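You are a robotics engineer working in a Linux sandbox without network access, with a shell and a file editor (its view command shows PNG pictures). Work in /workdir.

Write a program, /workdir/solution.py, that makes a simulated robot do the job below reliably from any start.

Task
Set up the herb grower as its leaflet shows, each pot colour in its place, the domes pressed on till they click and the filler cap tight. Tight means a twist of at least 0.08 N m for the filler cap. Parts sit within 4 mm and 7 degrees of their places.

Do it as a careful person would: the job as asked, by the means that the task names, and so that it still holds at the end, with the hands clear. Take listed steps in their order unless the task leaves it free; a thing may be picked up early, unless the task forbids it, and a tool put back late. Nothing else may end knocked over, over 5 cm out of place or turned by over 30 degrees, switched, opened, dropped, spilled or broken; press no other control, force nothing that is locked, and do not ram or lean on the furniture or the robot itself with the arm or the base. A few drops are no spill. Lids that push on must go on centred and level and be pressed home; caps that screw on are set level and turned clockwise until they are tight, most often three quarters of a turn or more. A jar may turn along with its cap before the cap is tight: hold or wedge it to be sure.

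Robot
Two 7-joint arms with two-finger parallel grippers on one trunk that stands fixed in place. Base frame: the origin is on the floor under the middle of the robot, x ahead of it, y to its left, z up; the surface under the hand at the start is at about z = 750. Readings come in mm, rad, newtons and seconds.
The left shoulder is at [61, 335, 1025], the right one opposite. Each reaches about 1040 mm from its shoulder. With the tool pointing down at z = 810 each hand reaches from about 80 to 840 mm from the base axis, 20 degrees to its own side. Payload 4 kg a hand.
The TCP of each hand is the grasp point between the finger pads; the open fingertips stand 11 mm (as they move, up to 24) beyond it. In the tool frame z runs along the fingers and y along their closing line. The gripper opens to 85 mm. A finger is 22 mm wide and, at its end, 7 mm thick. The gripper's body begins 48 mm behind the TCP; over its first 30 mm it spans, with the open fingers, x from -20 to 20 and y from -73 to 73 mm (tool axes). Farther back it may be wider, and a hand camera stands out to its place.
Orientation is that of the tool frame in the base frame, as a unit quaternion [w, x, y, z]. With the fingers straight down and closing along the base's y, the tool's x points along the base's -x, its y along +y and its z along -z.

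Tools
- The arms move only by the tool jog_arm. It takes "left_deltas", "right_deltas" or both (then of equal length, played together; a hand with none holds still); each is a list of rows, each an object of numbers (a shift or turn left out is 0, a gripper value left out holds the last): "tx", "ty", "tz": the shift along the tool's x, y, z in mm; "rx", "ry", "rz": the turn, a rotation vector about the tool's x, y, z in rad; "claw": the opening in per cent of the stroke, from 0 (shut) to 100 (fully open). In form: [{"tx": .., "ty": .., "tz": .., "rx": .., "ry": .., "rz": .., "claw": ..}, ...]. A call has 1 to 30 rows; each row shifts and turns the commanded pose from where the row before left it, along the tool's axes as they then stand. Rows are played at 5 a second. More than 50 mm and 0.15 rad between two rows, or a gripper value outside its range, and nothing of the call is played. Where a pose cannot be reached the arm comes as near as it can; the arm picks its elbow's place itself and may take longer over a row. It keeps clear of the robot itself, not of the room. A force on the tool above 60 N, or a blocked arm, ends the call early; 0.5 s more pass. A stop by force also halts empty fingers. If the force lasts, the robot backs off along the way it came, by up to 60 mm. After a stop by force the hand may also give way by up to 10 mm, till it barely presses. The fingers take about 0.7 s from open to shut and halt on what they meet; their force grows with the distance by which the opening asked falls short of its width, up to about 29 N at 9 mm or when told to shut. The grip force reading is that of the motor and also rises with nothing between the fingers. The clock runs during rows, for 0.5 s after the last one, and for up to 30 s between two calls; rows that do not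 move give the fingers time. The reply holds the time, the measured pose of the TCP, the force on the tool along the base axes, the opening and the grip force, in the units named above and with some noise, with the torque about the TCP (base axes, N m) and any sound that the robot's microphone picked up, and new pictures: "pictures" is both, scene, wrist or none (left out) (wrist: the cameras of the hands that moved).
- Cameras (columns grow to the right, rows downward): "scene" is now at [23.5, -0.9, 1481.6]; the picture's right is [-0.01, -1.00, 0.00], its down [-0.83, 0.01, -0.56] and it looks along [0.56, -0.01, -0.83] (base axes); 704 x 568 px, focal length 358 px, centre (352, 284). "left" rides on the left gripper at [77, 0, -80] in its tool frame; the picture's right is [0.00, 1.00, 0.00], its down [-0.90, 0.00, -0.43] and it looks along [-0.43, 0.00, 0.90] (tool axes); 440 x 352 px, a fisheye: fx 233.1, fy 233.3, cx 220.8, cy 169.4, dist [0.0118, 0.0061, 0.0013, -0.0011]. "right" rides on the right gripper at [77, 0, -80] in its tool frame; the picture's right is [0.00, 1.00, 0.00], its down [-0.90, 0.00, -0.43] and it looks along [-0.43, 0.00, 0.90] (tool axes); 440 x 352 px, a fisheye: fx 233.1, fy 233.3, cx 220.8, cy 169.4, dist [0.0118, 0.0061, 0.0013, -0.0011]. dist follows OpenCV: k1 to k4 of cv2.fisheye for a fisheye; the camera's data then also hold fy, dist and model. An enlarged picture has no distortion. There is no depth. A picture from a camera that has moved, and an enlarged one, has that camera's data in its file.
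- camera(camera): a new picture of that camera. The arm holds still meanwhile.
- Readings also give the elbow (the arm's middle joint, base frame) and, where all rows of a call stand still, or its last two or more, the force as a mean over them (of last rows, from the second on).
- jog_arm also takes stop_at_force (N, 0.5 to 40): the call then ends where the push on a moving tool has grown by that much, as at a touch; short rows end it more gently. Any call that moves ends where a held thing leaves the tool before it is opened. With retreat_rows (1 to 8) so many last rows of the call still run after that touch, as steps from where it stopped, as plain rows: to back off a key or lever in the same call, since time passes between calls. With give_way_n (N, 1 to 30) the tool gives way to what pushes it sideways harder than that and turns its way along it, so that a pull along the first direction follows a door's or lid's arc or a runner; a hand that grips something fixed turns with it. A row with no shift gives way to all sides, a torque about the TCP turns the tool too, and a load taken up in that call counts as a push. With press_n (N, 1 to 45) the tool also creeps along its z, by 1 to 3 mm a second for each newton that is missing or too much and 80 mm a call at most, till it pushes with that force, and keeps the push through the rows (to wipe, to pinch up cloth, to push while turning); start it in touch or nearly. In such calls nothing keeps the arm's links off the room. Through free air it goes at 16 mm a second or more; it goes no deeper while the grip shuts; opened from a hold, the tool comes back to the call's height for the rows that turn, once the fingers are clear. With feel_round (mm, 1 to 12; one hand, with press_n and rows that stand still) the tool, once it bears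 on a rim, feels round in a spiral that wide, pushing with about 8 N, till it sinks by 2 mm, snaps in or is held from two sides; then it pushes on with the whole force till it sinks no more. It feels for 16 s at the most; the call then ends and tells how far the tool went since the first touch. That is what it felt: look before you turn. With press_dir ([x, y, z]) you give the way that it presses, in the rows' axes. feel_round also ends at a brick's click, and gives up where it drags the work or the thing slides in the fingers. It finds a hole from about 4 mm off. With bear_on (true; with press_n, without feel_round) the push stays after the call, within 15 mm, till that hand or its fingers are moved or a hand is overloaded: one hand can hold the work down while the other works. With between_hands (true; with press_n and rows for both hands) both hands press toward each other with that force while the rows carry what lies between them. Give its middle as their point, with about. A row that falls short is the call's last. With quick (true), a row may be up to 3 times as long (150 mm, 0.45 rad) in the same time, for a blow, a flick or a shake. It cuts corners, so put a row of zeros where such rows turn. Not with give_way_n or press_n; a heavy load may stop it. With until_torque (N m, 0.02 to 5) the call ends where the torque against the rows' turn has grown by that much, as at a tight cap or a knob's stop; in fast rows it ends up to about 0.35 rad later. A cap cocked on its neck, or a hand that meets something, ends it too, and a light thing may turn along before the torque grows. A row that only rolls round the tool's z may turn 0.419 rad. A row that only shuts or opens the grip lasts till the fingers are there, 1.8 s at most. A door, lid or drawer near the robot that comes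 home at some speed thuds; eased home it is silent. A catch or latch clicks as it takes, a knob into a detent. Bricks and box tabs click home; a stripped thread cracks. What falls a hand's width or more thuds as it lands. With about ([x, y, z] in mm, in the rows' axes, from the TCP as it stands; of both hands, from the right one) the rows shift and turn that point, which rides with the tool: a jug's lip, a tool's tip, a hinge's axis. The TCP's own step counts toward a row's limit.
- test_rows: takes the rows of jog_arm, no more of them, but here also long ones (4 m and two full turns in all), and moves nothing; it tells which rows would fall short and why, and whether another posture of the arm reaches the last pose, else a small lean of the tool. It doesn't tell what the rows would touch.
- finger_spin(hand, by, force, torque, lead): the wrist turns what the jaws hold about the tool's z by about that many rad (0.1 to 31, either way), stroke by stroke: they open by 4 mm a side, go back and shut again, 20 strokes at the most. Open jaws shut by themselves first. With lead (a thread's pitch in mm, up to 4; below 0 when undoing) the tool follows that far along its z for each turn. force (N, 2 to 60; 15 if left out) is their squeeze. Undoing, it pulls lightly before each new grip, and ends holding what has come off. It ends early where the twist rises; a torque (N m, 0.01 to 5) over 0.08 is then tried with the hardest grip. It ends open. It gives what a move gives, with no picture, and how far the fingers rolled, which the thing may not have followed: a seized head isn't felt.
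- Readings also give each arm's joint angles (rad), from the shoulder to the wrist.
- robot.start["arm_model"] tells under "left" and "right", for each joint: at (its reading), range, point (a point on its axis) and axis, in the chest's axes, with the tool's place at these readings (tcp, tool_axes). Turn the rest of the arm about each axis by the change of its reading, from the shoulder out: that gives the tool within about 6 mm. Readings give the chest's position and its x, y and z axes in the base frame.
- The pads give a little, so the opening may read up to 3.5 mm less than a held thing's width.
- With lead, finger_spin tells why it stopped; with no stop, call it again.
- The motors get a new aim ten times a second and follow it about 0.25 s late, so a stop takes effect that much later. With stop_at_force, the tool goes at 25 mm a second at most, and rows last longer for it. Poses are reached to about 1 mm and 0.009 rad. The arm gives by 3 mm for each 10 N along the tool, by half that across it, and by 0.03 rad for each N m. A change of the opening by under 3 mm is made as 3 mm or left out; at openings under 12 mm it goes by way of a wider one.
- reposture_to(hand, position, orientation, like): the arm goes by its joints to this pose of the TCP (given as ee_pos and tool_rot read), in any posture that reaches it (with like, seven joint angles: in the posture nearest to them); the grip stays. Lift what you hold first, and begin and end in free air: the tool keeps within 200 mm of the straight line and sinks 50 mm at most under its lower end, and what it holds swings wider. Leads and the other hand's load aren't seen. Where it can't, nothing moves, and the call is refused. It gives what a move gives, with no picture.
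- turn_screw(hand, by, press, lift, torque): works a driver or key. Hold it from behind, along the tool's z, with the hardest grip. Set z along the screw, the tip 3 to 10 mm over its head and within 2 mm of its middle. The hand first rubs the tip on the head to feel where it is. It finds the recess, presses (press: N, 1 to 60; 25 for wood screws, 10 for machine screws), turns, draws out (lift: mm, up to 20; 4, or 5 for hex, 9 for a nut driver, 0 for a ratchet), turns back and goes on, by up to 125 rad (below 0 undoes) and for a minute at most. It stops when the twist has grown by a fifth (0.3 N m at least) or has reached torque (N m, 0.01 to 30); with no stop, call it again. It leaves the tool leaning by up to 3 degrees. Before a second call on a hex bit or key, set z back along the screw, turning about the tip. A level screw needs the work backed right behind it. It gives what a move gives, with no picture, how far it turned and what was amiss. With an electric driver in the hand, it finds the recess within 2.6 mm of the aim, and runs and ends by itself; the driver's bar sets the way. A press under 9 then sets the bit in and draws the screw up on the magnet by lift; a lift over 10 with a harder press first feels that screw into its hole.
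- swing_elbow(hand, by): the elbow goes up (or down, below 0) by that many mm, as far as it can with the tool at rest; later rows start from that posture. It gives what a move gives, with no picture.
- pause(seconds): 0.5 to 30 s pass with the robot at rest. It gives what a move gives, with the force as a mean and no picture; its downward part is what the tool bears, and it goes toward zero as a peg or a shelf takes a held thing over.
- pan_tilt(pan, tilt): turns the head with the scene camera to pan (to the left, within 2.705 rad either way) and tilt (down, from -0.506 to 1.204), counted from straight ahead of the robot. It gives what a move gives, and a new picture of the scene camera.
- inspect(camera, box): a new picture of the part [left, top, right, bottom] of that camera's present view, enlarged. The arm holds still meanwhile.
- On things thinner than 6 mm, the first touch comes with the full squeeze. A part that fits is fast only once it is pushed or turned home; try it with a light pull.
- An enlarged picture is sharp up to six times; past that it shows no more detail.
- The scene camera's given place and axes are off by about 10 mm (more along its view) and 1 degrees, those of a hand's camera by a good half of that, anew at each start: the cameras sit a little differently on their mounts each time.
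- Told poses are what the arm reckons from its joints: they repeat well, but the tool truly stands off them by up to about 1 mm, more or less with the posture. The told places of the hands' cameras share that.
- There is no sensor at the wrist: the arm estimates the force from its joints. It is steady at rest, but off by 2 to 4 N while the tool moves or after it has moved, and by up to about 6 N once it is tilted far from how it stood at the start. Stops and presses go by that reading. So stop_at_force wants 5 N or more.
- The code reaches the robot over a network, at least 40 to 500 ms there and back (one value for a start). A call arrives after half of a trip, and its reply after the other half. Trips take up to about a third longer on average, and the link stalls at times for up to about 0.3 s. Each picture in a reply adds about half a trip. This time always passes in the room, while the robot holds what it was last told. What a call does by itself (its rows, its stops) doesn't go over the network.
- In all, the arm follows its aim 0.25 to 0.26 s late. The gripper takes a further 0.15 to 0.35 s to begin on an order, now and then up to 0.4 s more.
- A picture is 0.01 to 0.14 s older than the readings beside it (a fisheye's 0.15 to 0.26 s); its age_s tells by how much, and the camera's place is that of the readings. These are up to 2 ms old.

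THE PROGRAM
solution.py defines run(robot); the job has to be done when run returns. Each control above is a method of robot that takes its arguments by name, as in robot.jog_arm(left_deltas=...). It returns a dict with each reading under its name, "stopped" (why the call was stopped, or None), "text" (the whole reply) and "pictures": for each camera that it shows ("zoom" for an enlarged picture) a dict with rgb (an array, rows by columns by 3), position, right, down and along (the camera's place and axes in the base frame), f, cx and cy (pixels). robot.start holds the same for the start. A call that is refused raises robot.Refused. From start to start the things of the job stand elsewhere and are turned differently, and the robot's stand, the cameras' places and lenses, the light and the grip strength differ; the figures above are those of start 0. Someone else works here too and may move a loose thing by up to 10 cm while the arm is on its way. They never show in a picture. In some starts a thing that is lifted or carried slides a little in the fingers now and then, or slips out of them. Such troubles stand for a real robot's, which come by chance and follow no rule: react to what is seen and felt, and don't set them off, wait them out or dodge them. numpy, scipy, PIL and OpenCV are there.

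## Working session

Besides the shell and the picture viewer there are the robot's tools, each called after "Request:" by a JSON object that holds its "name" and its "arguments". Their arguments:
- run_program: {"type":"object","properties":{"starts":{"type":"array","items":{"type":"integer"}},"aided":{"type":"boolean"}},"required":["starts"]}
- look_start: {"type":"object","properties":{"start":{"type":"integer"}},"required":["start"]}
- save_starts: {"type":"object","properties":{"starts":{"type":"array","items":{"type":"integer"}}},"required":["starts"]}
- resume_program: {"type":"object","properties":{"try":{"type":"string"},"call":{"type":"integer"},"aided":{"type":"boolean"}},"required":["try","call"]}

Start 0 reads:
time_s: 0.0
left_ee_pos: [535.2, 90.5, 1021.0]
left_tool_rot: [0.0, 0.0, 1.0, 0.0]
left_ft_force: [0.0, 0.0, 0.0]
left_wrist_torque: [0.0, 0.0, 0.0]
left_finger_gap: 85.2
left_finger_force: 0.0
left_joint angles: [0.185, 0.616, -0.541, 1.164, 0.304, 1.438, 2.461]
left_elbow: [296.9, 292.1, 1370.1]
right_ee_pos: [460.3, -289.1, 1055.7]
right_tool_rot: [0.0, 0.0, 1.0, 0.0]
right_ft_force: [0.0, 0.0, 0.0]
right_wrist_torque: [0.0, 0.0, 0.0]
right_finger_gap: 85.2
right_finger_force: 0.2
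right_joint angles: [-0.747, 0.613, -1.459, 1.536, 0.609, 1.536, 2.428]
right_elbow: [225.9, -499.1, 1373.1]
chest position: [0.1, -0.0, 1025.0]
chest axes: [[1.0, 0.0004, 0.0], [-0.0004, 1.0, 0.0], [0.0, 0.0, 1.0]]
head pan, tilt: [-0.012, 0.977]
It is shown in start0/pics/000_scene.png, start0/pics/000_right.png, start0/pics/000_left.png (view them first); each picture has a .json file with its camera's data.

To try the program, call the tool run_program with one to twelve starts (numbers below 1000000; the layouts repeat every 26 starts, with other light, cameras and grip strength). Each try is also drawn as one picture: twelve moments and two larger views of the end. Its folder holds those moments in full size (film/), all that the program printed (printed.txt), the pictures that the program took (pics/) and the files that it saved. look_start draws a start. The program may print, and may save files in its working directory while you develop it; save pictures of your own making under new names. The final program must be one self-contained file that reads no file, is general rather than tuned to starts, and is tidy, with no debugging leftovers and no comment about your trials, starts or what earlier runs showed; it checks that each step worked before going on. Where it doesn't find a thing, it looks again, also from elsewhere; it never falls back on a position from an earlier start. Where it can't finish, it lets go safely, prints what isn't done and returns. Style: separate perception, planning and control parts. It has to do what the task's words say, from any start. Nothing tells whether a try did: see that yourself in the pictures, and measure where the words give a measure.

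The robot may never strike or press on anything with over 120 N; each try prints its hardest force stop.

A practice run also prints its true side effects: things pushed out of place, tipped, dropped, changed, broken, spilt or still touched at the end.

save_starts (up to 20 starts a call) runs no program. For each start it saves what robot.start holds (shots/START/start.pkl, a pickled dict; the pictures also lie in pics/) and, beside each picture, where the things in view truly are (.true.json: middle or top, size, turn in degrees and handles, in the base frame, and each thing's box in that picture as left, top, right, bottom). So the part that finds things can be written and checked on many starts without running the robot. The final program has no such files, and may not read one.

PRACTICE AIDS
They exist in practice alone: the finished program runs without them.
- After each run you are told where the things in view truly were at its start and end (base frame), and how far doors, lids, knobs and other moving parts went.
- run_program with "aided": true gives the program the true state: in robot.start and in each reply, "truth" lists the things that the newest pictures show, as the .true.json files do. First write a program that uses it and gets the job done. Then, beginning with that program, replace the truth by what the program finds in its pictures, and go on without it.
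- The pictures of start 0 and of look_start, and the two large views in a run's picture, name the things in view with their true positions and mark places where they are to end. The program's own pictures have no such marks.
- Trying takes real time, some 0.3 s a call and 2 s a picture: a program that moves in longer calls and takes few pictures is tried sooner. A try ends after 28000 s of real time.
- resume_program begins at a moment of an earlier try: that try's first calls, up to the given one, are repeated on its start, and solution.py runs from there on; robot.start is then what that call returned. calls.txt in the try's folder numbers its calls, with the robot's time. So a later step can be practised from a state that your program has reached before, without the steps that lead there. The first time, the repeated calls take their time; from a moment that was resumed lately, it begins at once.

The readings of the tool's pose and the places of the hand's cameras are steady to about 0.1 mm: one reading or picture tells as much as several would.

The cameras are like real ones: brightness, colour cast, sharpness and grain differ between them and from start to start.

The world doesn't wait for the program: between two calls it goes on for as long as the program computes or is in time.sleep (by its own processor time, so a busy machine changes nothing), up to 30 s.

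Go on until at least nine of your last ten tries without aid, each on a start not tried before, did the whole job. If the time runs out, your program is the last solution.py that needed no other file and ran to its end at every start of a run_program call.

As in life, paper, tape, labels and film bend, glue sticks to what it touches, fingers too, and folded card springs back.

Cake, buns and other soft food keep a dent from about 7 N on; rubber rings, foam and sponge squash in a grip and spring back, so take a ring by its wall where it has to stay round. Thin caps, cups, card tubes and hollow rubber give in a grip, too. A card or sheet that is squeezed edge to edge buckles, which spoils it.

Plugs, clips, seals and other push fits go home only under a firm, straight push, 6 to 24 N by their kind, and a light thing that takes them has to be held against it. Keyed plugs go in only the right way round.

```bash
cd /workdir; ls -laR . | head -50; nproc; free -g; python3 -c "import cv2, numpy, scipy; print(cv2.__version__, numpy.__version__, scipy.__version__)"; cat start0/pics/*.json
```

```text
.:
total 16
drwxr-xr-x  4 agent agent 4096 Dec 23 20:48 .
drwxr-xr-x 22 root  root  4096 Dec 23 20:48 ..
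drwxr-xr-x  2 agent agent 4096 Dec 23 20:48 pics
drwxr-xr-x  3 agent agent 4096 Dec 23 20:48 start0

./pics:
total 8
drwxr-xr-x 2 agent agent 4096 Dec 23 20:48 .
drwxr-xr-x 4 agent agent 4096 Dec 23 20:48 ..

./start0:
total 12
drwxr-xr-x 3 agent agent 4096 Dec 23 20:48 .
drwxr-xr-x 4 agent agent 4096 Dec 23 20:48 ..
drwxr-xr-x 2 agent agent 4096 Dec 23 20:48 pics

./start0/pics:
total 1064
drwxr-xr-x 2 agent agent   4096 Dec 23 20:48 .
drwxr-xr-x 3 agent agent   4096 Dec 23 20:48 ..
-rw-r--r-- 1 agent agent    265 Jan  1  1970 000_left.json
-rw-r--r-- 1 agent agent 258455 Jan  1  1970 000_left.png
-rw-r--r-- 1 agent agent    272 Jan  1  1970 000_right.json
-rw-r--r-- 1 agent agent 223190 Jan  1  1970 000_right.png
-rw-r--r-- 1 agent agent    194 Jan  1  1970 000_scene.json
-rw-r--r-- 1 agent agent 581446 Jan  1  1970 000_scene.png
2
               total        used        free      shared  buff/cache   available
Mem:               3           0           3           0           0           3
Swap:              0           0           0
4.12.0 2.3.5 1.16.1
{"position": [458.4, 90.0, 1101.5], "right": [-0.001, 1.0, -0.0004], "down": [0.9032, 0.0012, 0.4293], "along": [0.4293, 0.0, -0.9032], "f": 233.1, "cx": 220.8, "cy": 169.4, "fy": 233.3, "dist": [0.0118, 0.0061, 0.0013, -0.0011], "model": "fisheye", "age_s": 0.169}{"position": [383.3, -289.0, 1135.7], "right": [-0.0008, 1.0, -0.0008], "down": [0.9033, 0.0011, 0.4292], "along": [0.4292, -0.0004, -0.9033], "f": 233.1, "cx": 220.8, "cy": 169.4, "fy": 233.3, "dist": [0.0118, 0.0061, 0.0013, -0.0011], "model": "fisheye", "age_s": 0.165}{"position": [23.5, -0.9, 1481.6], "right": [-0.0116, -0.9999, 0.0], "down": [-0.8291, 0.0096, -0.559], "along": [0.5589, -0.0065, -0.8292], "f": 358.4, "cx": 352.0, "cy": 284.0, "age_s": 0.096}
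```

View /workdir/start0/pics/000_scene.png

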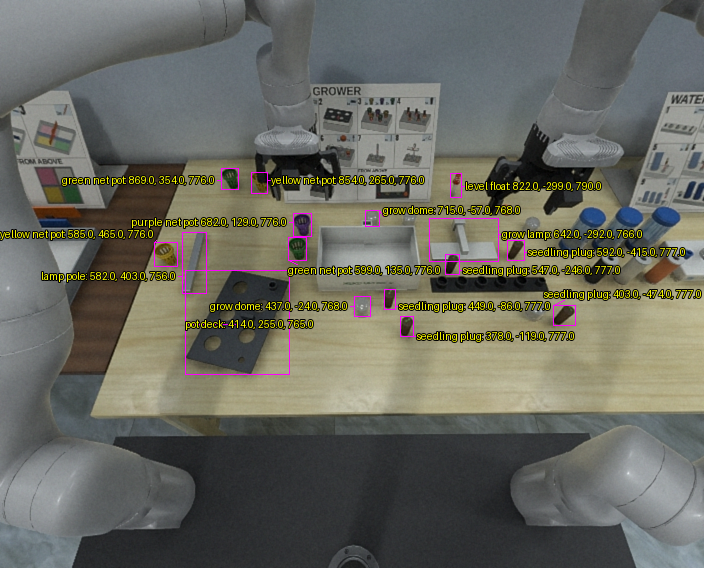

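View /workdir/start0/pics/000_right.png

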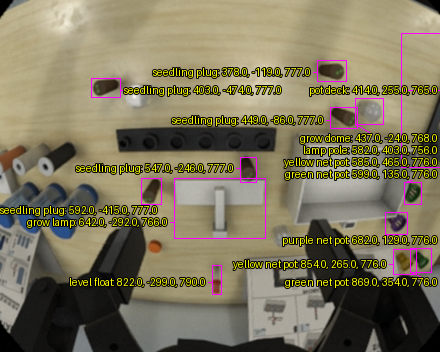

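View /workdir/start0/pics/000_left.png

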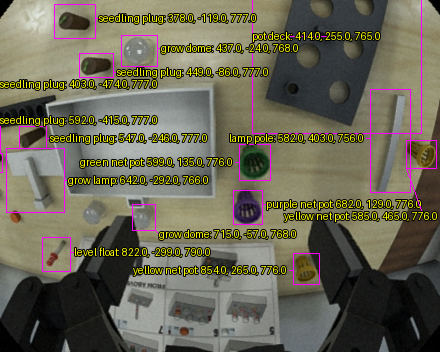

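Request:
{"name": "save_starts", "arguments": {"starts": [0,1,2,3,4,5,6,7,8,9,10,11,12,13,14,15,16,17,18,19]}}

```text
shots/0: start.pkl, pics/000_scene.true.json, pics/000_right.true.json, pics/000_left.true.json
shots/1: start.pkl, pics/000_scene.true.json, pics/000_right.true.json, pics/000_left.true.json
shots/2: start.pkl, pics/000_scene.true.json, pics/000_right.true.json, pics/000_left.true.json
shots/3: start.pkl, pics/000_scene.true.json, pics/000_right.true.json, pics/000_left.true.json
shots/4: start.pkl, pics/000_scene.true.json, pics/000_right.true.json, pics/000_left.true.json
shots/5: start.pkl, pics/000_scene.true.json, pics/000_right.true.json, pics/000_left.true.json
shots/6: start.pkl, pics/000_scene.true.json, pics/000_right.true.json, pics/000_left.true.json
shots/7: start.pkl, pics/000_scene.true.json, pics/000_right.true.json, pics/000_left.true.json
shots/8: start.pkl, pics/000_scene.true.json, pics/000_right.true.json, pics/000_left.true.json
shots/9: start.pkl, pics/000_scene.true.json, pics/000_right.true.json, pics/000_left.true.json
shots/10: start.pkl, pics/000_scene.true.json, pics/000_right.true.json, pics/000_left.true.json
shots/11: start.pkl, pics/000_scene.true.json, pics/000_right.true.json, pics/000_left.true.json
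shots/12: start.pkl, pics/000_scene.true.json, pics/000_right.true.json, pics/000_left.true.json
shots/13: start.pkl, pics/000_scene.true.json, pics/000_right.true.json, pics/000_left.true.json
shots/14: start.pkl, pics/000_scene.true.json, pics/000_right.true.json, pics/000_left.true.json
shots/15: start.pkl, pics/000_scene.true.json, pics/000_right.true.json, pics/000_left.true.json
shots/16: start.pkl, pics/000_scene.true.json, pics/000_right.true.json, pics/000_left.true.json
shots/17: start.pkl, pics/000_scene.true.json, pics/000_right.true.json, pics/000_left.true.json
shots/18: start.pkl, pics/000_scene.true.json, pics/000_right.true.json, pics/000_left.true.json
shots/19: start.pkl, pics/000_scene.true.json, pics/000_right.true.json, pics/000_left.true.json
```

Request:
{"name": "look_start", "arguments": {"start": 1}}

```text
time_s: 0.0
left_ee_pos: [444.7, 115.8, 1047.0]
left_tool_rot: [0.0, 0.0, 1.0, 0.0]
left_ft_force: [0.0, 0.0, 0.0]
left_wrist_torque: [0.0, 0.0, 0.0]
left_finger_gap: 85.2
left_finger_force: 0.0
left_joint angles: [0.133, 0.375, -0.546, 1.45, 0.195, 1.37, 2.456]
left_elbow: [210.1, 315.8, 1418.1]
right_ee_pos: [508.7, -315.8, 1013.1]
right_tool_rot: [0.001, 0.0, 1.0, 0.0]
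right_ft_force: [0.0, 0.0, 0.0]
right_wrist_torque: [0.0, 0.0, 0.0]
right_finger_gap: 85.2
right_finger_force: 0.1
right_joint angles: [-0.62, 0.581, -1.086, 1.494, 0.518, 1.377, 2.644]
right_elbow: [239.1, -467.9, 1380.0]
chest position: [-0.1, -0.0, 1024.9]
chest axes: [[1.0, 0.0, 0.0], [0.0, 1.0, 0.0], [0.0, 0.0, 1.0]]
head pan, tilt: [-0.028, 0.853]
pictures: runs/002_start1/pics/000_scene.png, runs/002_start1/pics/000_right.png, runs/002_start1/pics/000_left.png
```

Request:
{"name": "save_starts", "arguments": {"starts": [20,21,22,23,24,25,26,27]}}

```text
shots/20: start.pkl, pics/000_scene.true.json, pics/000_right.true.json, pics/000_left.true.json
shots/21: start.pkl, pics/000_scene.true.json, pics/000_right.true.json, pics/000_left.true.json
shots/22: start.pkl, pics/000_scene.true.json, pics/000_right.true.json, pics/000_left.true.json
shots/23: start.pkl, pics/000_scene.true.json, pics/000_right.true.json, pics/000_left.true.json
shots/24: start.pkl, pics/000_scene.true.json, pics/000_right.true.json, pics/000_left.true.json
shots/25: start.pkl, pics/000_scene.true.json, pics/000_right.true.json, pics/000_left.true.json
shots/26: start.pkl, pics/000_scene.true.json, pics/000_right.true.json, pics/000_left.true.json
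shots/27: start.pkl, pics/000_scene.true.json, pics/000_right.true.json, pics/000_left.true.json
```

```bash
cd /workdir; cat shots/0/pics/000_scene.true.json; echo; python3 -c "
import pickle
d=pickle.load(open('shots/0/start.pkl','rb'))
for k,v in d.items():
    if k=='pictures':
        for c,p in v.items(): print(c,{a:(b if a!='rgb' else b.shape) for a,b in p.items()})
    else: print(k,repr(v))
"
```

```text
{"time_s": 0.0, "things": [{"name": "pot deck", "centre": [414.0, 255.0, 765.0], "size": [240.0, 150.0, 31.0], "yaw": -14.0, "tilt": 0, "foot_top_z": [750.0, 781.0], "box": [185, 270, 289, 374]}, {"name": "green net pot", "centre": [599.0, 135.0, 776.0], "size": [44.0, 44.0, 51.0], "yaw": -18.0, "tilt": 0, "foot_top_z": [750.0, 801.0], "box": [288, 237, 306, 260]}, {"name": "seedling plug", "centre": [547.0, -246.0, 777.0], "size": [25.0, 25.0, 55.0], "yaw": 148.0, "tilt": 0, "foot_top_z": [750.0, 805.0], "box": [445, 254, 459, 274]}, {"name": "purple net pot", "centre": [682.0, 129.0, 776.0], "size": [44.0, 44.0, 51.0], "yaw": -7.0, "tilt": 0, "foot_top_z": [750.0, 801.0], "box": [293, 213, 311, 236]}, {"name": "seedling plug", "centre": [403.0, -474.0, 777.0], "size": [25.0, 25.0, 55.0], "yaw": -170.0, "tilt": 0, "foot_top_z": [750.0, 805.0], "box": [553, 305, 575, 325]}, {"name": "yellow net pot", "centre": [854.0, 265.0, 776.0], "size": [44.0, 44.0, 51.0], "yaw": -109.0, "tilt": 0, "foot_top_z": [750.0, 801.0], "box": [251, 172, 267, 193]}, {"name": "seedling plug", "centre": [592.0, -415.0, 777.0], "size": [25.0, 25.0, 55.0], "yaw": 96.0, "tilt": 0, "foot_top_z": [750.0, 805.0], "box": [507, 240, 524, 260]}, {"name": "yellow net pot", "centre": [585.0, 465.0, 776.0], "size": [44.0, 44.0, 51.0], "yaw": -14.0, "tilt": 0, "foot_top_z": [750.0, 801.0], "box":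 [154, 242, 177, 266]}, {"name": "seedling plug", "centre": [449.0, -86.0, 777.0], "size": [25.0, 25.0, 55.0], "yaw": 153.0, "tilt": 0, "foot_top_z": [750.0, 805.0], "box": [384, 289, 395, 309]}, {"name": "green net pot", "centre": [869.0, 354.0, 776.0], "size": [44.0, 44.0, 51.0], "yaw": 63.0, "tilt": 0, "foot_top_z": [750.0, 801.0], "box": [221, 168, 238, 189]}, {"name": "seedling plug", "centre": [378.0, -119.0, 777.0], "size": [25.0, 25.0, 55.0], "yaw": 121.0, "tilt": 0, "foot_top_z": [750.0, 805.0], "box": [400, 316, 413, 336]}, {"name": "level float", "centre": [822.0, -299.0, 790.0], "size": [21.0, 21.0, 80.0], "yaw": 27.0, "tilt": 0, "foot_top_z": [750.0, 830.0], "box": [450, 173, 461, 197]}, {"name": "lamp pole", "centre": [582.0, 403.0, 756.0], "size": [20.0, 12.0, 190.0], "yaw": -88.0, "tilt": 90, "foot_top_z": [750.0, 762.0], "box": [182, 232, 206, 293]}, {"name": "grow lamp", "centre": [642.0, -292.0, 766.0], "size": [170.0, 122.0, 32.0], "yaw": -90.0, "tilt": 0, "foot_top_z": [750.0, 782.0], "box": [429, 218, 498, 261]}, {"name": "grow dome", "centre": [715.0, -57.0, 768.0], "size": [38.0, 38.0, 37.0], "yaw": -101.0, "tilt": 0, "foot_top_z": [750.0, 787.0], "box": [365, 210, 379, 226]}, {"name": "grow dome", "centre": [437.0, -24.0, 768.0], "size": [38.0, 38.0, 37.0], "yaw": -133.0, "tilt": 0, "foot_top_z": [750.0, 787.0], "box": [354, 296, 370, 316]}]}
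stopped None
text 'time_s: 0.0\nleft_ee_pos: [535.2, 90.5, 1021.0]\nleft_tool_rot: [0.0, 0.0, 1.0, 0.0]\nleft_ft_force: [0.0, 0.0, 0.0]\nleft_wrist_torque: [0.0, 0.0, 0.0]\nleft_finger_gap: 85.2\nleft_finger_force: 0.0\nleft_joint angles: [0.185, 0.616, -0.541, 1.164, 0.304, 1.438, 2.461]\nleft_elbow: [296.9, 292.1, 1370.1]\nright_ee_pos: [460.3, -289.1, 1055.7]\nright_tool_rot: [0.0, 0.0, 1.0, 0.0]\nright_ft_force: [0.0, 0.0, 0.0]\nright_wrist_torque: [0.0, 0.0, 0.0]\nright_finger_gap: 85.2\nright_finger_force: 0.2\nright_joint angles: [-0.747, 0.613, -1.459, 1.536, 0.609, 1.536, 2.428]\nright_elbow: [225.9, -499.1, 1373.1]\nchest position: [0.1, -0.0, 1025.0]\nchest axes: [[1.0, 0.0004, 0.0], [-0.0004, 1.0, 0.0], [0.0, 0.0, 1.0]]\nhead pan, tilt: [-0.012, 0.977]'
time_s 0.0
left_ee_pos [535.2, 90.5, 1021.0]
left_tool_rot [0.0, 0.0, 1.0, 0.0]
left_ft_force [0.0, 0.0, 0.0]
left_wrist_torque [0.0, 0.0, 0.0]
left_finger_gap 85.2
left_finger_force 0.0
left_joint angles [0.185, 0.616, -0.541, 1.164, 0.304, 1.438, 2.461]
left_elbow [296.9, 292.1, 1370.1]
right_ee_pos [460.3, -289.1, 1055.7]
right_tool_rot [0.0, 0.0, 1.0, 0.0]
right_ft_force [0.0, 0.0, 0.0]
right_wrist_torque [0.0, 0.0, 0.0]
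right_finger_gap 85.2
right_finger_force 0.2
right_joint angles [-0.747, 0.613, -1.459, 1.536, 0.609, 1.536, 2.428]
right_elbow [225.9, -499.1, 1373.1]
chest position [0.1, -0.0, 1025.0]
chest axes [[1.0, 0.0004, 0.0], [-0.0004, 1.0, 0.0], [0.0, 0.0, 1.0]]
head pan, tilt [-0.012, 0.977]
scene {'position': array([ 2.3500e+01, -9.0000e-01,  1.4816e+03]), 'right': array([-0.0116, -0.9999,  0.    ]), 'down': array([-0.8291,  0.0096, -0.559 ]), 'along': array([ 0.5589, -0.0065, -0.8292]), 'f': 358.4, 'cx': 352.0, 'cy': 284.0, 'age_s': 0.096, 'rgb': (568, 704, 3)}
right {'position': array([ 383.3, -289. , 1135.7]), 'right': array([-8.e-04,  1.e+00, -8.e-04]), 'down': array([0.9033, 0.0011, 0.4292]), 'along': array([ 4.292e-01, -4.000e-04, -9.033e-01]), 'f': 233.1, 'cx': 220.8, 'cy': 169.4, 'fy': 233.3, 'dist': array([ 0.0118,  0.0061,  0.0013, -0.0011]), 'model': 'fisheye', 'age_s': 0.165, 'rgb': (352, 440, 3)}
left {'position': array([ 458.4,   90. , 1101.5]), 'right': array([-1.e-03,  1.e+00, -4.e-04]), 'down': array([0.9032, 0.0012, 0.4293]), 'along': array([ 0.4293,  0.    , -0.9032]), 'f': 233.1, 'cx': 220.8, 'cy': 169.4, 'fy': 233.3, 'dist': array([ 0.0118,  0.0061,  0.0013, -0.0011]), 'model': 'fisheye', 'age_s': 0.169, 'rgb': (352, 440, 3)}
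arm_model {'left': {'at': [0.18518, 0.61575, -0.54018, 1.16413, 0.30369, 1.43867, 2.46022], 'range': [[-3.05433, 3.05433], [-2.19911, 2.19911], [-3.05433, 3.05433], [0.03491, 2.53073], [-3.05433, 3.05433], [-2.04204, 2.04204], [-3.05433, 3.05433]], 'point': [[60.0, 330.0, -128.4], [61.0, 335.3, 0.0], [181.6, 319.2, 171.7], [297.4, 291.9, 345.4], [454.2, 156.8, 319.8], [535.6, 90.5, 305.8], [535.4, 90.4, 138.3]], 'axis': [[0.0, 0.0, -1.0], [0.1841, 0.9829, 0.0], [0.5677, -0.1063, 0.8163], [0.5705, 0.7657, -0.2971], [0.7696, -0.6247, -0.132], [0.6301, 0.7765, -0.0007], [-0.0007, -0.0003, -1.0]], 'slides': [False, False, False, False, False, False, False], 'tcp': [535.3, 90.3, -3.7], 'tool_axes': [[-1.0, 0.0003, 0.0007], [0.0003, 1.0, -0.0003], [-0.0007, -0.0003, -1.0]]}, 'right': {'at': [-0.74665, 0.61279, -1.45962, 1.53572, 0.60877, 1.53659, 2.42828], 'range': [[-3.05433, 3.05433], [-2.19911, 2.19911], [-3.05433, 3.05433], [0.03491, 2.53073], [-3.05433, 3.05433], [-2.04204, 2.04204], [-3.05433, 3.05433]], 'point': [[60.0, -330.0, -128.4], [56.4, -333.9, 0.0], [140.8, -420.8, 172.1], [226.3, -498.9, 347.9], [380.5, -358.7, 344.2], [460.5, -289.3, 340.5], [460.3, -289.3, 173.0]], 'axis': [[0.0, 0.0, 1.0], [0.6792, 0.7339, 0.0], [-0.4221, 0.3906, -0.8181], [-0.5213, 0.6337, 0.5715], [-0.756, -0.6536, 0.0352], [-0.654, 0.7565, 0.0], [0.0007, 0.0006, 1.0]], 'slides': [False, False, False, False, False, False, False], 'tcp': [460.2, -289.4, 31.0], 'tool_axes': [[-1.0, 0.0005, 0.0007], [0.0005, 1.0, -0.0006], [-0.0007, -0.0006, -1.0]]}}
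```

View /workdir/runs/002_start1/pics/000_scene.png

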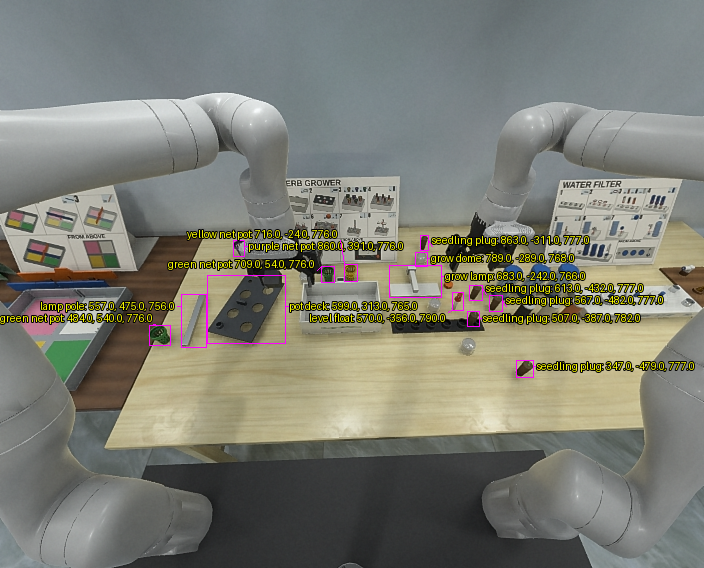

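```bash
cd /workdir; cat > alltruth.py <<'E'
import json,glob,sys,pickle
def truth(s):
    out={}
    for c in ['scene','left','right']:
        for t in json.load(open(f'shots/{s}/pics/000_{c}.true.json'))['things']:
            out[(t['name'],tuple(t.get('centre',t.get('top'))))]=t
    return list(out.values())
if __name__=='__main__':
    import collections
    names=collections.Counter()
    for s in range(28):
        T=truth(s)
        d=pickle.load(open(f'shots/{s}/start.pkl','rb'))
        print('==',s,len(T),d['left_ee_pos'],d['right_ee_pos'],d['head pan, tilt'] if 'head pan, tilt' in d else '')
        for t in sorted(T,key=lambda t:t['name']):
            names[(t['name'],tuple(t['size']))]+=1
            if s<3: print('   ',{k:v for k,v in t.items() if k!='box'})
    for k,v in sorted(names.items()): print(k,v)
E
python3 alltruth.py
```

```text
== 0 16 [535.2, 90.5, 1021.0] [460.3, -289.1, 1055.7] [-0.012, 0.977]
    {'name': 'green net pot', 'centre': [599.0, 135.0, 776.0], 'size': [44.0, 44.0, 51.0], 'yaw': -18.0, 'tilt': 0, 'foot_top_z': [750.0, 801.0]}
    {'name': 'green net pot', 'centre': [869.0, 354.0, 776.0], 'size': [44.0, 44.0, 51.0], 'yaw': 63.0, 'tilt': 0, 'foot_top_z': [750.0, 801.0]}
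    {'name': 'grow dome', 'centre': [715.0, -57.0, 768.0], 'size': [38.0, 38.0, 37.0], 'yaw': -101.0, 'tilt': 0, 'foot_top_z': [750.0, 787.0]}
    {'name': 'grow dome', 'centre': [437.0, -24.0, 768.0], 'size': [38.0, 38.0, 37.0], 'yaw': -133.0, 'tilt': 0, 'foot_top_z': [750.0, 787.0]}
    {'name': 'grow lamp', 'centre': [642.0, -292.0, 766.0], 'size': [170.0, 122.0, 32.0], 'yaw': -90.0, 'tilt': 0, 'foot_top_z': [750.0, 782.0]}
    {'name': 'lamp pole', 'centre': [582.0, 403.0, 756.0], 'size': [20.0, 12.0, 190.0], 'yaw': -88.0, 'tilt': 90, 'foot_top_z': [750.0, 762.0]}
    {'name': 'level float', 'centre': [822.0, -299.0, 790.0], 'size': [21.0, 21.0, 80.0], 'yaw': 27.0, 'tilt': 0, 'foot_top_z': [750.0, 830.0]}
    {'name': 'pot deck', 'centre': [414.0, 255.0, 765.0], 'size': [240.0, 150.0, 31.0], 'yaw': -14.0, 'tilt': 0, 'foot_top_z': [750.0, 781.0]}
    {'name': 'purple net pot', 'centre': [682.0, 129.0, 776.0], 'size': [44.0, 44.0, 51.0], 'yaw': -7.0, 'tilt': 0, 'foot_top_z': [750.0, 801.0]}
    {'name': 'seedling plug', 'centre': [547.0, -246.0, 777.0], 'size': [25.0, 25.0, 55.0], 'yaw': 148.0, 'tilt': 0, 'foot_top_z': [750.0, 805.0]}
    {'name': 'seedling plug', 'centre': [403.0, -474.0, 777.0], 'size': [25.0, 25.0, 55.0], 'yaw': -170.0, 'tilt': 0, 'foot_top_z': [750.0, 805.0]}
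    {'name': 'seedling plug', 'centre': [592.0, -415.0, 777.0], 'size': [25.0, 25.0, 55.0], 'yaw': 96.0, 'tilt': 0, 'foot_top_z': [750.0, 805.0]}
    {'name': 'seedling plug', 'centre': [449.0, -86.0, 777.0], 'size': [25.0, 25.0, 55.0], 'yaw': 153.0, 'tilt': 0, 'foot_top_z': [750.0, 805.0]}
    {'name': 'seedling plug', 'centre': [378.0, -119.0, 777.0], 'size': [25.0, 25.0, 55.0], 'yaw': 121.0, 'tilt': 0, 'foot_top_z': [750.0, 805.0]}
    {'name': 'yellow net pot', 'centre': [854.0, 265.0, 776.0], 'size': [44.0, 44.0, 51.0], 'yaw': -109.0, 'tilt': 0, 'foot_top_z': [750.0, 801.0]}
    {'name': 'yellow net pot', 'centre': [585.0, 465.0, 776.0], 'size': [44.0, 44.0, 51.0], 'yaw': -14.0, 'tilt': 0, 'foot_top_z': [750.0, 801.0]}
== 1 16 [444.7, 115.8, 1047.0] [508.7, -315.8, 1013.1] [-0.028, 0.853]
    {'name': 'green net pot', 'centre': [484.0, 540.0, 776.0], 'size': [44.0, 44.0, 51.0], 'yaw': -9.0, 'tilt': 0, 'foot_top_z': [750.0, 801.0]}
    {'name': 'green net pot', 'centre': [709.0, 54.0, 776.0], 'size': [44.0, 44.0, 51.0], 'yaw': -76.0, 'tilt': 0, 'foot_top_z': [750.0, 801.0]}
    {'name': 'grow dome', 'centre': [707.0, 136.0, 768.0], 'size': [38.0, 38.0, 37.0], 'yaw': -172.0, 'tilt': 0, 'foot_top_z': [750.0, 787.0]}
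    {'name': 'grow dome', 'centre': [789.0, -289.0, 768.0], 'size': [38.0, 38.0, 37.0], 'yaw': -174.0, 'tilt': 0, 'foot_top_z': [750.0, 787.0]}
    {'name': 'grow lamp', 'centre': [683.0, -242.0, 766.0], 'size': [170.0, 122.0, 32.0], 'yaw': -91.0, 'tilt': 0, 'foot_top_z': [750.0, 782.0]}
    {'name': 'lamp pole', 'centre': [557.0, 475.0, 756.0], 'size': [20.0, 12.0, 190.0], 'yaw': -88.0, 'tilt': 90, 'foot_top_z': [750.0, 762.0]}
    {'name': 'level float', 'centre': [570.0, -356.0, 790.0], 'size': [21.0, 21.0, 80.0], 'yaw': 19.0, 'tilt': 0, 'foot_top_z': [750.0, 830.0]}
    {'name': 'pot deck', 'centre': [599.0, 313.0, 765.0], 'size': [240.0, 150.0, 31.0], 'yaw': 163.0, 'tilt': 0, 'foot_top_z': [750.0, 781.0]}
    {'name': 'purple net pot', 'centre': [860.0, 391.0, 776.0], 'size': [44.0, 44.0, 51.0], 'yaw': -7.0, 'tilt': 0, 'foot_top_z': [750.0, 801.0]}
    {'name': 'seedling plug', 'centre': [863.0, -311.0, 777.0], 'size': [25.0, 25.0, 55.0], 'yaw': 150.0, 'tilt': 0, 'foot_top_z': [750.0, 805.0]}
    {'name': 'seedling plug', 'centre': [567.0, -482.0, 777.0], 'size': [25.0, 25.0, 55.0], 'yaw': -92.0, 'tilt': 0, 'foot_top_z': [750.0, 805.0]}
    {'name': 'seedling plug', 'centre': [613.0, -432.0, 777.0], 'size': [25.0, 25.0, 55.0], 'yaw': -132.0, 'tilt': 0, 'foot_top_z': [750.0, 805.0]}
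    {'name': 'seedling plug', 'centre': [507.0, -387.0, 782.0], 'size': [25.0, 25.0, 55.0], 'yaw': 159.0, 'tilt': 0, 'foot_top_z': [755.0, 810.0]}
    {'name': 'seedling plug', 'centre': [347.0, -479.0, 777.0], 'size': [25.0, 25.0, 55.0], 'yaw': -39.0, 'tilt': 0, 'foot_top_z': [750.0, 805.0]}
    {'name': 'yellow net pot', 'centre': [716.0, -24.0, 776.0], 'size': [44.0, 44.0, 51.0], 'yaw': -56.0, 'tilt': 0, 'foot_top_z': [750.0, 801.0]}
    {'name': 'yellow net pot', 'centre': [820.0, 313.0, 776.0], 'size': [44.0, 44.0, 51.0], 'yaw': -109.0, 'tilt': 0, 'foot_top_z': [750.0, 801.0]}
== 2 16 [534.4, 100.1, 1015.9] [433.8, -328.0, 1086.7] [-0.119, 0.948]
    {'name': 'green net pot', 'centre': [882.0, 347.0, 776.0], 'size': [44.0, 44.0, 51.0], 'yaw': -122.0, 'tilt': 0, 'foot_top_z': [750.0, 801.0]}
    {'name': 'green net pot', 'centre': [757.0, 316.0, 776.0], 'size': [44.0, 44.0, 51.0], 'yaw': 119.0, 'tilt': 0, 'foot_top_z': [750.0, 801.0]}
    {'name': 'grow dome', 'centre': [375.0, -61.0, 768.0], 'size': [38.0, 38.0, 37.0], 'yaw': -67.0, 'tilt': 0, 'foot_top_z': [750.0, 787.0]}
    {'name': 'grow dome', 'centre': [358.0, -194.0, 768.0], 'size': [38.0, 38.0, 37.0], 'yaw': 180.0, 'tilt': 0, 'foot_top_z': [750.0, 787.0]}
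    {'name': 'grow lamp', 'centre': [690.0, -331.0, 766.0], 'size': [170.0, 122.0, 32.0], 'yaw': -92.0, 'tilt': 0, 'foot_top_z': [750.0, 782.0]}
    {'name': 'lamp pole', 'centre': [505.0, 374.0, 756.0], 'size': [20.0, 12.0, 190.0], 'yaw': -106.0, 'tilt': 90, 'foot_top_z': [750.0, 762.0]}
    {'name': 'level float', 'centre': [581.0, -397.0, 790.0], 'size': [21.0, 21.0, 80.0], 'yaw': -45.0, 'tilt': 0, 'foot_top_z': [750.0, 830.0]}
    {'name': 'pot deck', 'centre': [410.0, 188.0, 765.0], 'size': [240.0, 150.0, 31.0], 'yaw': -94.0, 'tilt': 0, 'foot_top_z': [750.0, 781.0]}
    {'name': 'purple net pot', 'centre': [543.0, 178.0, 776.0], 'size': [44.0, 44.0, 51.0], 'yaw': 162.0, 'tilt': 0, 'foot_top_z': [750.0, 801.0]}
    {'name': 'seedling plug', 'centre': [395.0, -414.0, 777.0], 'size': [25.0, 25.0, 55.0], 'yaw': 109.0, 'tilt': 0, 'foot_top_z': [750.0, 805.0]}
    {'name': 'seedling plug', 'centre': [659.0, -457.0, 777.0], 'size': [25.0, 25.0, 55.0], 'yaw': -155.0, 'tilt': 0, 'foot_top_z': [750.0, 805.0]}
    {'name': 'seedling plug', 'centre': [862.0, -359.0, 777.0], 'size': [25.0, 25.0, 55.0], 'yaw': -136.0, 'tilt': 0, 'foot_top_z': [750.0, 805.0]}
    {'name': 'seedling plug', 'centre': [350.0, -500.0, 777.0], 'size': [25.0, 25.0, 55.0], 'yaw': -35.0, 'tilt': 0, 'foot_top_z': [750.0, 805.0]}
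    {'name': 'seedling plug', 'centre': [699.0, -206.0, 777.0], 'size': [25.0, 25.0, 55.0], 'yaw': -94.0, 'tilt': 0, 'foot_top_z': [750.0, 805.0]}
    {'name': 'yellow net pot', 'centre': [725.0, -115.0, 776.0], 'size': [44.0, 44.0, 51.0], 'yaw': 160.0, 'tilt': 0, 'foot_top_z': [750.0, 801.0]}
    {'name': 'yellow net pot', 'centre': [682.0, 185.0, 776.0], 'size': [44.0, 44.0, 51.0], 'yaw': -46.0, 'tilt': 0, 'foot_top_z': [750.0, 801.0]}
== 3 16 [496.1, 221.8, 1018.7] [428.0, -169.0, 1103.9] [-0.07, 0.986]
== 4 16 [375.7, 19.3, 1105.7] [458.0, -428.1, 1087.6] [-0.143, 0.946]
== 5 16 [439.9, 132.0, 1097.3] [477.5, -393.5, 1075.1] [-0.148, 0.798]
== 6 16 [435.6, 147.2, 1081.8] [407.6, -212.1, 1110.7] [-0.012, 0.916]
== 7 16 [427.1, 170.3, 1058.8] [485.5, -244.7, 1073.6] [0.009, 1.096]
== 8 16 [509.5, 275.0, 1049.7] [504.1, -203.3, 1010.8] [0.091, 0.948]
== 9 16 [451.9, 83.4, 1038.2] [457.6, -429.1, 1058.3] [-0.209, 0.88]
== 10 16 [477.6, 257.8, 1079.5] [418.2, -191.7, 1100.2] [-0.07, 0.974]
== 11 16 [421.5, 183.3, 1091.5] [422.7, -180.3, 1111.3] [0.101, 0.918]
== 12 16 [487.6, 240.9, 1069.3] [440.4, -131.1, 1069.2] [-0.077, 0.995]
== 13 16 [501.1, 209.6, 1033.3] [416.4, -194.8, 1086.3] [0.002, 0.979]
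== 14 16 [421.7, 183.9, 1082.6] [469.3, -274.4, 1063.4] [0.068, 0.956]
== 15 16 [505.5, 453.1, 1048.3] [451.0, -89.8, 1098.3] [0.108, 0.908]
== 16 16 [515.1, 173.2, 1009.3] [420.0, -187.5, 1071.4] [0.002, 0.855]
== 17 16 [408.8, 210.8, 1096.3] [424.5, -176.8, 1063.9] [0.012, 0.981]
== 18 16 [420.9, 185.5, 1073.7] [437.1, -142.5, 1053.8] [-0.01, 0.963]
== 19 16 [434.6, 152.1, 1071.3] [487.1, -241.6, 1056.2] [-0.077, 0.869]
== 20 16 [447.2, 109.5, 1051.6] [469.2, -275.1, 1087.6] [-0.042, 0.942]
== 21 16 [435.3, 147.1, 1107.0] [507.9, -195.2, 1016.5] [0.103, 0.922]
== 22 16 [450.1, 94.6, 1046.0] [468.0, -277.0, 1043.0] [0.024, 0.909]
== 23 16 [442.4, 124.9, 1081.7] [481.1, -252.5, 1070.9] [0.012, 0.932]
== 24 16 [410.2, 208.2, 1090.1] [421.5, -183.9, 1104.2] [0.084, 0.934]
== 25 16 [426.9, 170.4, 1104.0] [471.7, -270.5, 1043.3] [-0.021, 0.984]
== 26 16 [449.3, 96.8, 1079.8] [474.5, -266.4, 1020.5] [-0.021, 0.951]
== 27 16 [438.0, 138.8, 1089.8] [549.5, -345.3, 1013.6] [-0.019, 0.806]
('green net pot', (44.0, 44.0, 51.0)) 56
('grow dome', (38.0, 38.0, 37.0)) 56
('grow lamp', (170.0, 122.0, 32.0)) 28
('lamp pole', (20.0, 12.0, 190.0)) 28
('level float', (21.0, 21.0, 80.0)) 28
('pot deck', (240.0, 150.0, 31.0)) 28
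('purple net pot', (44.0, 44.0, 51.0)) 28
('seedling plug', (25.0, 25.0, 55.0)) 140
('yellow net pot', (44.0, 44.0, 51.0)) 56
```

```bash
cd /workdir; cat > solution.py <<'E'
import numpy as np
def run(robot):
    print(robot.start['truth'] if 'truth' in robot.start else '')
    r=robot.jog_arm(left_deltas=[dict(ty=40,tx=10,tz=-10)]*10,right_deltas=[dict(ty=-25,tx=10,tz=-10)]*10,pictures='scene')
    print(r['text'])
    r=robot.inspect(camera='scene',box=[280,70,450,210]); print(r['text']); print({k:v for k,v in r['pictures']['zoom'].items() if k!='rgb'}, r['pictures']['zoom']['rgb'].shape)
    r=robot.inspect(camera='scene',box=[300,190,440,305])
    r=robot.inspect(camera='scene',box=[170,250,320,380])
    r=robot.inspect(camera='scene',box=[420,160,580,330])
    r=robot.inspect(camera='scene',box=[200,150,330,270])
    r=robot.inspect(camera='scene',box=[330,270,430,350])
    print(r.get('truth'))
E
```

```text
(no output)
```

Request:
{"name": "run_program", "arguments": {"starts": [0], "aided": true}}

```text
start 0: the program ran to its end; ended at 7 s after 7 calls; force stops 0; side effects: none; picture: runs/004_start0/film.png
truly, at the start (base frame, mm): pot deck middle [414.0, 255.0, 765.0], turned -14.0 degrees; green net pot middle [599.0, 135.0, 776.0], turned -18.0 degrees; seedling plug middle [547.0, -246.0, 777.0], turned 148.0 degrees; purple net pot middle [682.0, 129.0, 776.0], turned -7.0 degrees; seedling plug middle [403.0, -474.0, 777.0], turned -170.0 degrees; yellow net pot middle [854.0, 265.0, 776.0], turned -109.0 degrees; seedling plug middle [592.0, -415.0, 777.0], turned 96.0 degrees; yellow net pot middle [585.0, 465.0, 776.0], turned -14.0 degrees; seedling plug middle [449.0, -86.0, 777.0], turned 153.0 degrees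; green net pot middle [869.0, 354.0, 776.0], turned 63.0 degrees; seedling plug middle [378.0, -119.0, 777.0], turned 121.0 degrees; level float middle [822.0, -299.0, 790.0], turned 27.0 degrees; lamp pole middle [582.0, 403.0, 756.0], turned -88.0 degrees; grow lamp middle [642.0, -292.0, 766.0], turned -90.0 degrees; grow dome middle [715.0, -57.0, 768.0], turned -101.0 degrees; grow dome middle [437.0, -24.0, 768.0], turned -133.0 degrees
truly, at the end (base frame, mm): pot deck middle [414.0, 255.0, 765.0], turned -14.0 degrees; green net pot middle [599.0, 135.0, 776.0], turned -18.0 degrees; seedling plug middle [547.0, -246.0, 777.0], turned 148.0 degrees; purple net pot middle [682.0, 129.0, 776.0], turned -7.0 degrees; seedling plug middle [403.0, -474.0, 777.0], turned -170.0 degrees; yellow net pot middle [854.0, 265.0, 776.0], turned -109.0 degrees; seedling plug middle [592.0, -415.0, 777.0], turned 96.0 degrees; yellow net pot middle [585.0, 465.0, 776.0], turned -14.0 degrees; seedling plug middle [449.0, -86.0, 777.0], turned 153.0 degrees; green net pot middle [869.0, 354.0, 776.0], turned 63.0 degrees; seedling plug middle [378.0, -119.0, 777.0], turned 121.0 degrees; level float middle [822.0, -299.0, 790.0], turned 27.0 degrees; lamp pole middle [582.0, 403.0, 756.0], turned -88.0 degrees; grow lamp middle [642.0, -292.0, 766.0], turned -90.0 degrees; grow dome middle [715.0, -57.0, 768.0], turned -101.0 degrees; grow dome middle [437.0, -24.0, 768.0], turned -133.0 degrees
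  1.4816e+03]), 'right': array([-0.012 , -0.9999,  0.    ]), 'down': array([-0.8291,  0.01  , -0.559 ]), 'along': array([ 0.5589, -0.0067, -0.8292]), 'f': 1454.0, 'cx': 299.3, 'cy': 868.2, 'age_s': 0.093} (568, 704, 3)
[{'name': 'pot deck', 'centre': [414.0, 255.0, 765.0], 'size': [240.0, 150.0, 31.0], 'yaw': -14.0, 'tilt': 0, 'foot_top_z': [750.0, 781.0]}, {'name': 'green net pot', 'centre': [599.0, 135.0, 776.0], 'size': [44.0, 44.0, 51.0], 'yaw': -18.0, 'tilt': 0, 'foot_top_z': [750.0, 801.0]}, {'name': 'seedling plug', 'centre': [547.0, -246.0, 777.0], 'size': [25.0, 25.0, 55.0], 'yaw': 148.0, 'tilt': 0, 'foot_top_z': [750.0, 805.0]}, {'name': 'purple net pot', 'centre': [682.0, 129.0, 776.0], 'size': [44.0, 44.0, 51.0], 'yaw': -7.0, 'tilt': 0, 'foot_top_z': [750.0, 801.0]}, {'name': 'seedling plug', 'centre': [403.0, -474.0, 777.0], 'size': [25.0, 25.0, 55.0], 'yaw': -170.0, 'tilt': 0, 'foot_top_z': [750.0, 805.0]}, {'name': 'yellow net pot', 'centre': [854.0, 265.0, 776.0], 'size': [44.0, 44.0, 51.0], 'yaw': -109.0, 'tilt': 0, 'foot_top_z': [750.0, 801.0]}, {'name': 'seedling plug', 'centre': [592.0, -415.0, 777.0], 'size': [25.0, 25.0, 55.0], 'yaw': 96.0, 'tilt': 0, 'foot_top_z': [750.0, 805.0]}, {'name': 'yellow net pot', 'centre': [585.0, 465.0, 776.0], 'size': [44.0, 44.0, 51.0], 'yaw': -14.0, 'tilt': 0, 'foot_top_z': [750.0, 801.0]}, {'name': 'seedling plug', 'centre': [449.0, -86.0, 777.0], 'size': [25.0, 25.0, 55.0], 'yaw': 153.0, 'tilt': 0, 'foot_top_z': [750.0, 805.0]}, {'name': 'green net pot', 'centre': [869.0, 354.0, 776.0], 'size': [44.0, 44.0, 51.0], 'yaw': 63.0, 'tilt': 0, 'foot_top_z': [750.0, 801.0]}, {'name': 'seedling plug', 'centre': [378.0, -119.0, 777.0], 'size': [25.0, 25.0, 55.0], 'yaw': 121.0, 'tilt': 0, 'foot_top_z': [750.0, 805.0]}, {'name':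 'level float', 'centre': [822.0, -299.0, 790.0], 'size': [21.0, 21.0, 80.0], 'yaw': 27.0, 'tilt': 0, 'foot_top_z': [750.0, 830.0]}, {'name': 'lamp pole', 'centre': [582.0, 403.0, 756.0], 'size': [20.0, 12.0, 190.0], 'yaw': -88.0, 'tilt': 90, 'foot_top_z': [750.0, 762.0]}, {'name': 'grow lamp', 'centre': [642.0, -292.0, 766.0], 'size': [170.0, 122.0, 32.0], 'yaw': -90.0, 'tilt': 0, 'foot_top_z': [750.0, 782.0]}, {'name': 'grow dome', 'centre': [715.0, -57.0, 768.0], 'size': [38.0, 38.0, 37.0], 'yaw': -101.0, 'tilt': 0, 'foot_top_z': [750.0, 787.0]}, {'name': 'grow dome', 'centre': [437.0, -24.0, 768.0], 'size': [38.0, 38.0, 37.0], 'yaw': -133.0, 'tilt': 0, 'foot_top_z': [750.0, 787.0]}]
```

```bash
cd /workdir; ls -R runs/004_start0; cat runs/004_start0/calls.txt; head -c 5000 runs/004_start0/printed.txt | tail -c 2800
```

```text
runs/004_start0:
calls.txt
film
film.png
pics
printed.txt
solution.py

runs/004_start0/film:
00_0s.png
01_0s.png
02_0s.png
03_4s.png
04_4s.png
05_4s.png
06_4s.png
07_4s.png
08_4s.png
09_7s.png
10_7s.png
11_7s.png

runs/004_start0/pics:
000_left.json
000_left.png
000_right.json
000_right.png
000_scene.json
000_scene.png
001_scene.json
001_scene.png
002_zoom.json
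002_zoom.png
003_zoom.json
003_zoom.png
004_zoom.json
004_zoom.png
005_zoom.json
005_zoom.png
006_zoom.json
006_zoom.png
007_zoom.json
007_zoom.png
1 3.6 s jog_arm
2 4.1 s inspect
3 4.5 s inspect
4 5.0 s inspect
5 5.4 s inspect
6 5.8 s inspect
7 6.3 s inspect
e': [38.0, 38.0, 37.0], 'yaw': -133.0, 'tilt': 0, 'foot_top_z': [750.0, 787.0]}]
time_s: 3.6
left_ee_pos: [435.5, 489.5, 1120.3]
left_tool_rot: [0.0, 0.0, 1.0, -0.001]
left_ft_force: [-0.4, -0.7, -1.8]
left_wrist_torque: [0.04, -0.05, -0.01]
left_finger_gap: 85.2
left_finger_force: 0.1
left_joint angles: [-1.192, 0.517, -1.363, 1.335, 0.506, 1.676, 3.06]
left_elbow: [124.9, 522.1, 1394.0]
right_ee_pos: [359.9, -539.2, 1155.8]
right_tool_rot: [0.0, 0.0, 1.0, 0.0]
right_ft_force: [0.8, -0.2, 2.2]
right_wrist_torque: [-0.07, 0.09, -0.16]
right_finger_gap: 85.2
right_finger_force: 0.0
right_joint angles: [-1.492, 0.656, -1.808, 1.346, 0.675, 1.894, 3.014]
right_elbow: [66.1, -581.9, 1361.9]
left joints allow a turn about the tool's z of: [0.349, -6.283]
right joints allow a turn about the tool's z of: [6.283, -0.175]
chest position: [0.1, -0.0, 1025.0]
chest axes: [[1.0, 0.0, 0.0], [0.0, 1.0, 0.0], [0.0, 0.0, 1.0]]
head pan, tilt: [-0.012, 0.977]
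4.06 times; it has an f, cx and cy of its own
{'position': array([ 2.3500e+01, -9.0000e-01,  1.4816e+03]), 'right': array([-0.012 , -0.9999,  0.    ]), 'down': array([-0.8291,  0.01  , -0.559 ]), 'along': array([ 0.5589, -0.0067, -0.8292]), 'f': 1454.0, 'cx': 299.3, 'cy': 868.2, 'age_s': 0.093} (568, 704, 3)
[{'name': 'pot deck', 'centre': [414.0, 255.0, 765.0], 'size': [240.0, 150.0, 31.0], 'yaw': -14.0, 'tilt': 0, 'foot_top_z': [750.0, 781.0]}, {'name': 'green net pot', 'centre': [599.0, 135.0, 776.0], 'size': [44.0, 44.0, 51.0], 'yaw': -18.0, 'tilt': 0, 'foot_top_z': [750.0, 801.0]}, {'name': 'seedling plug', 'centre': [547.0, -246.0, 777.0], 'size': [25.0, 25.0, 55.0], 'yaw': 148.0, 'tilt': 0, 'foot_top_z': [750.0, 805.0]}, {'name': 'purple net pot', 'centre': [682.0, 129.0, 776.0], 'size': [44.0, 44.0, 51.0], 'yaw': -7.0, 'tilt': 0, 'foot_top_z': [750.0, 801.0]}, {'name': 'seedling plug', 'centre': [403.0, -474.0, 777.0], 'size': [25.0, 25.0, 55.0], 'yaw': -170.0, 'tilt': 0, 'foot_top_z': [750.0, 805.0]}, {'name': 'yellow net pot', 'centre': [854.0, 265.0, 776.0], 'size': [44.0, 44.0, 51.0], 'yaw': -109.0, 'tilt': 0, 'foot_top_z': [750.0, 801.0]}, {'name': 'seedling plug', 'centre': [592.0, -415.0, 777.0], 'size': [25.0, 25.0, 55.0], 'yaw': 96.0, 'tilt': 0, 'foot_top_z': [750.0, 805.0]}, {'name': 'yellow net pot', 'centre': [585.0, 465.0, 776.0], 'size': [44.0, 44.0, 51.0], 'yaw': -14.0, 'tilt': 0, 'foot_top_z': [750.0, 801.0]}, {'name': 'seedling plug', 'centre': [449.0, -86.0, 777.0], 'size': [25.0, 25.0, 55.0], 'yaw': 153.0, 'tilt': 0, 'foot_top_z': [750.0, 805.0]}, {'name': 'green net pot', 'centre': [869.0, 354.0, 776.0], 'size': [44.0, 44.0, 51.0], 'yaw': 63.0, 'tilt': 0, 'foot_top_z': [750.0, 801.0]}, {'name': 'seedling plug', 'centre': [378.0, -119.0, 777.0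], 'size': [25.0, 25.0, 55.0], 'yaw': 121.0
```

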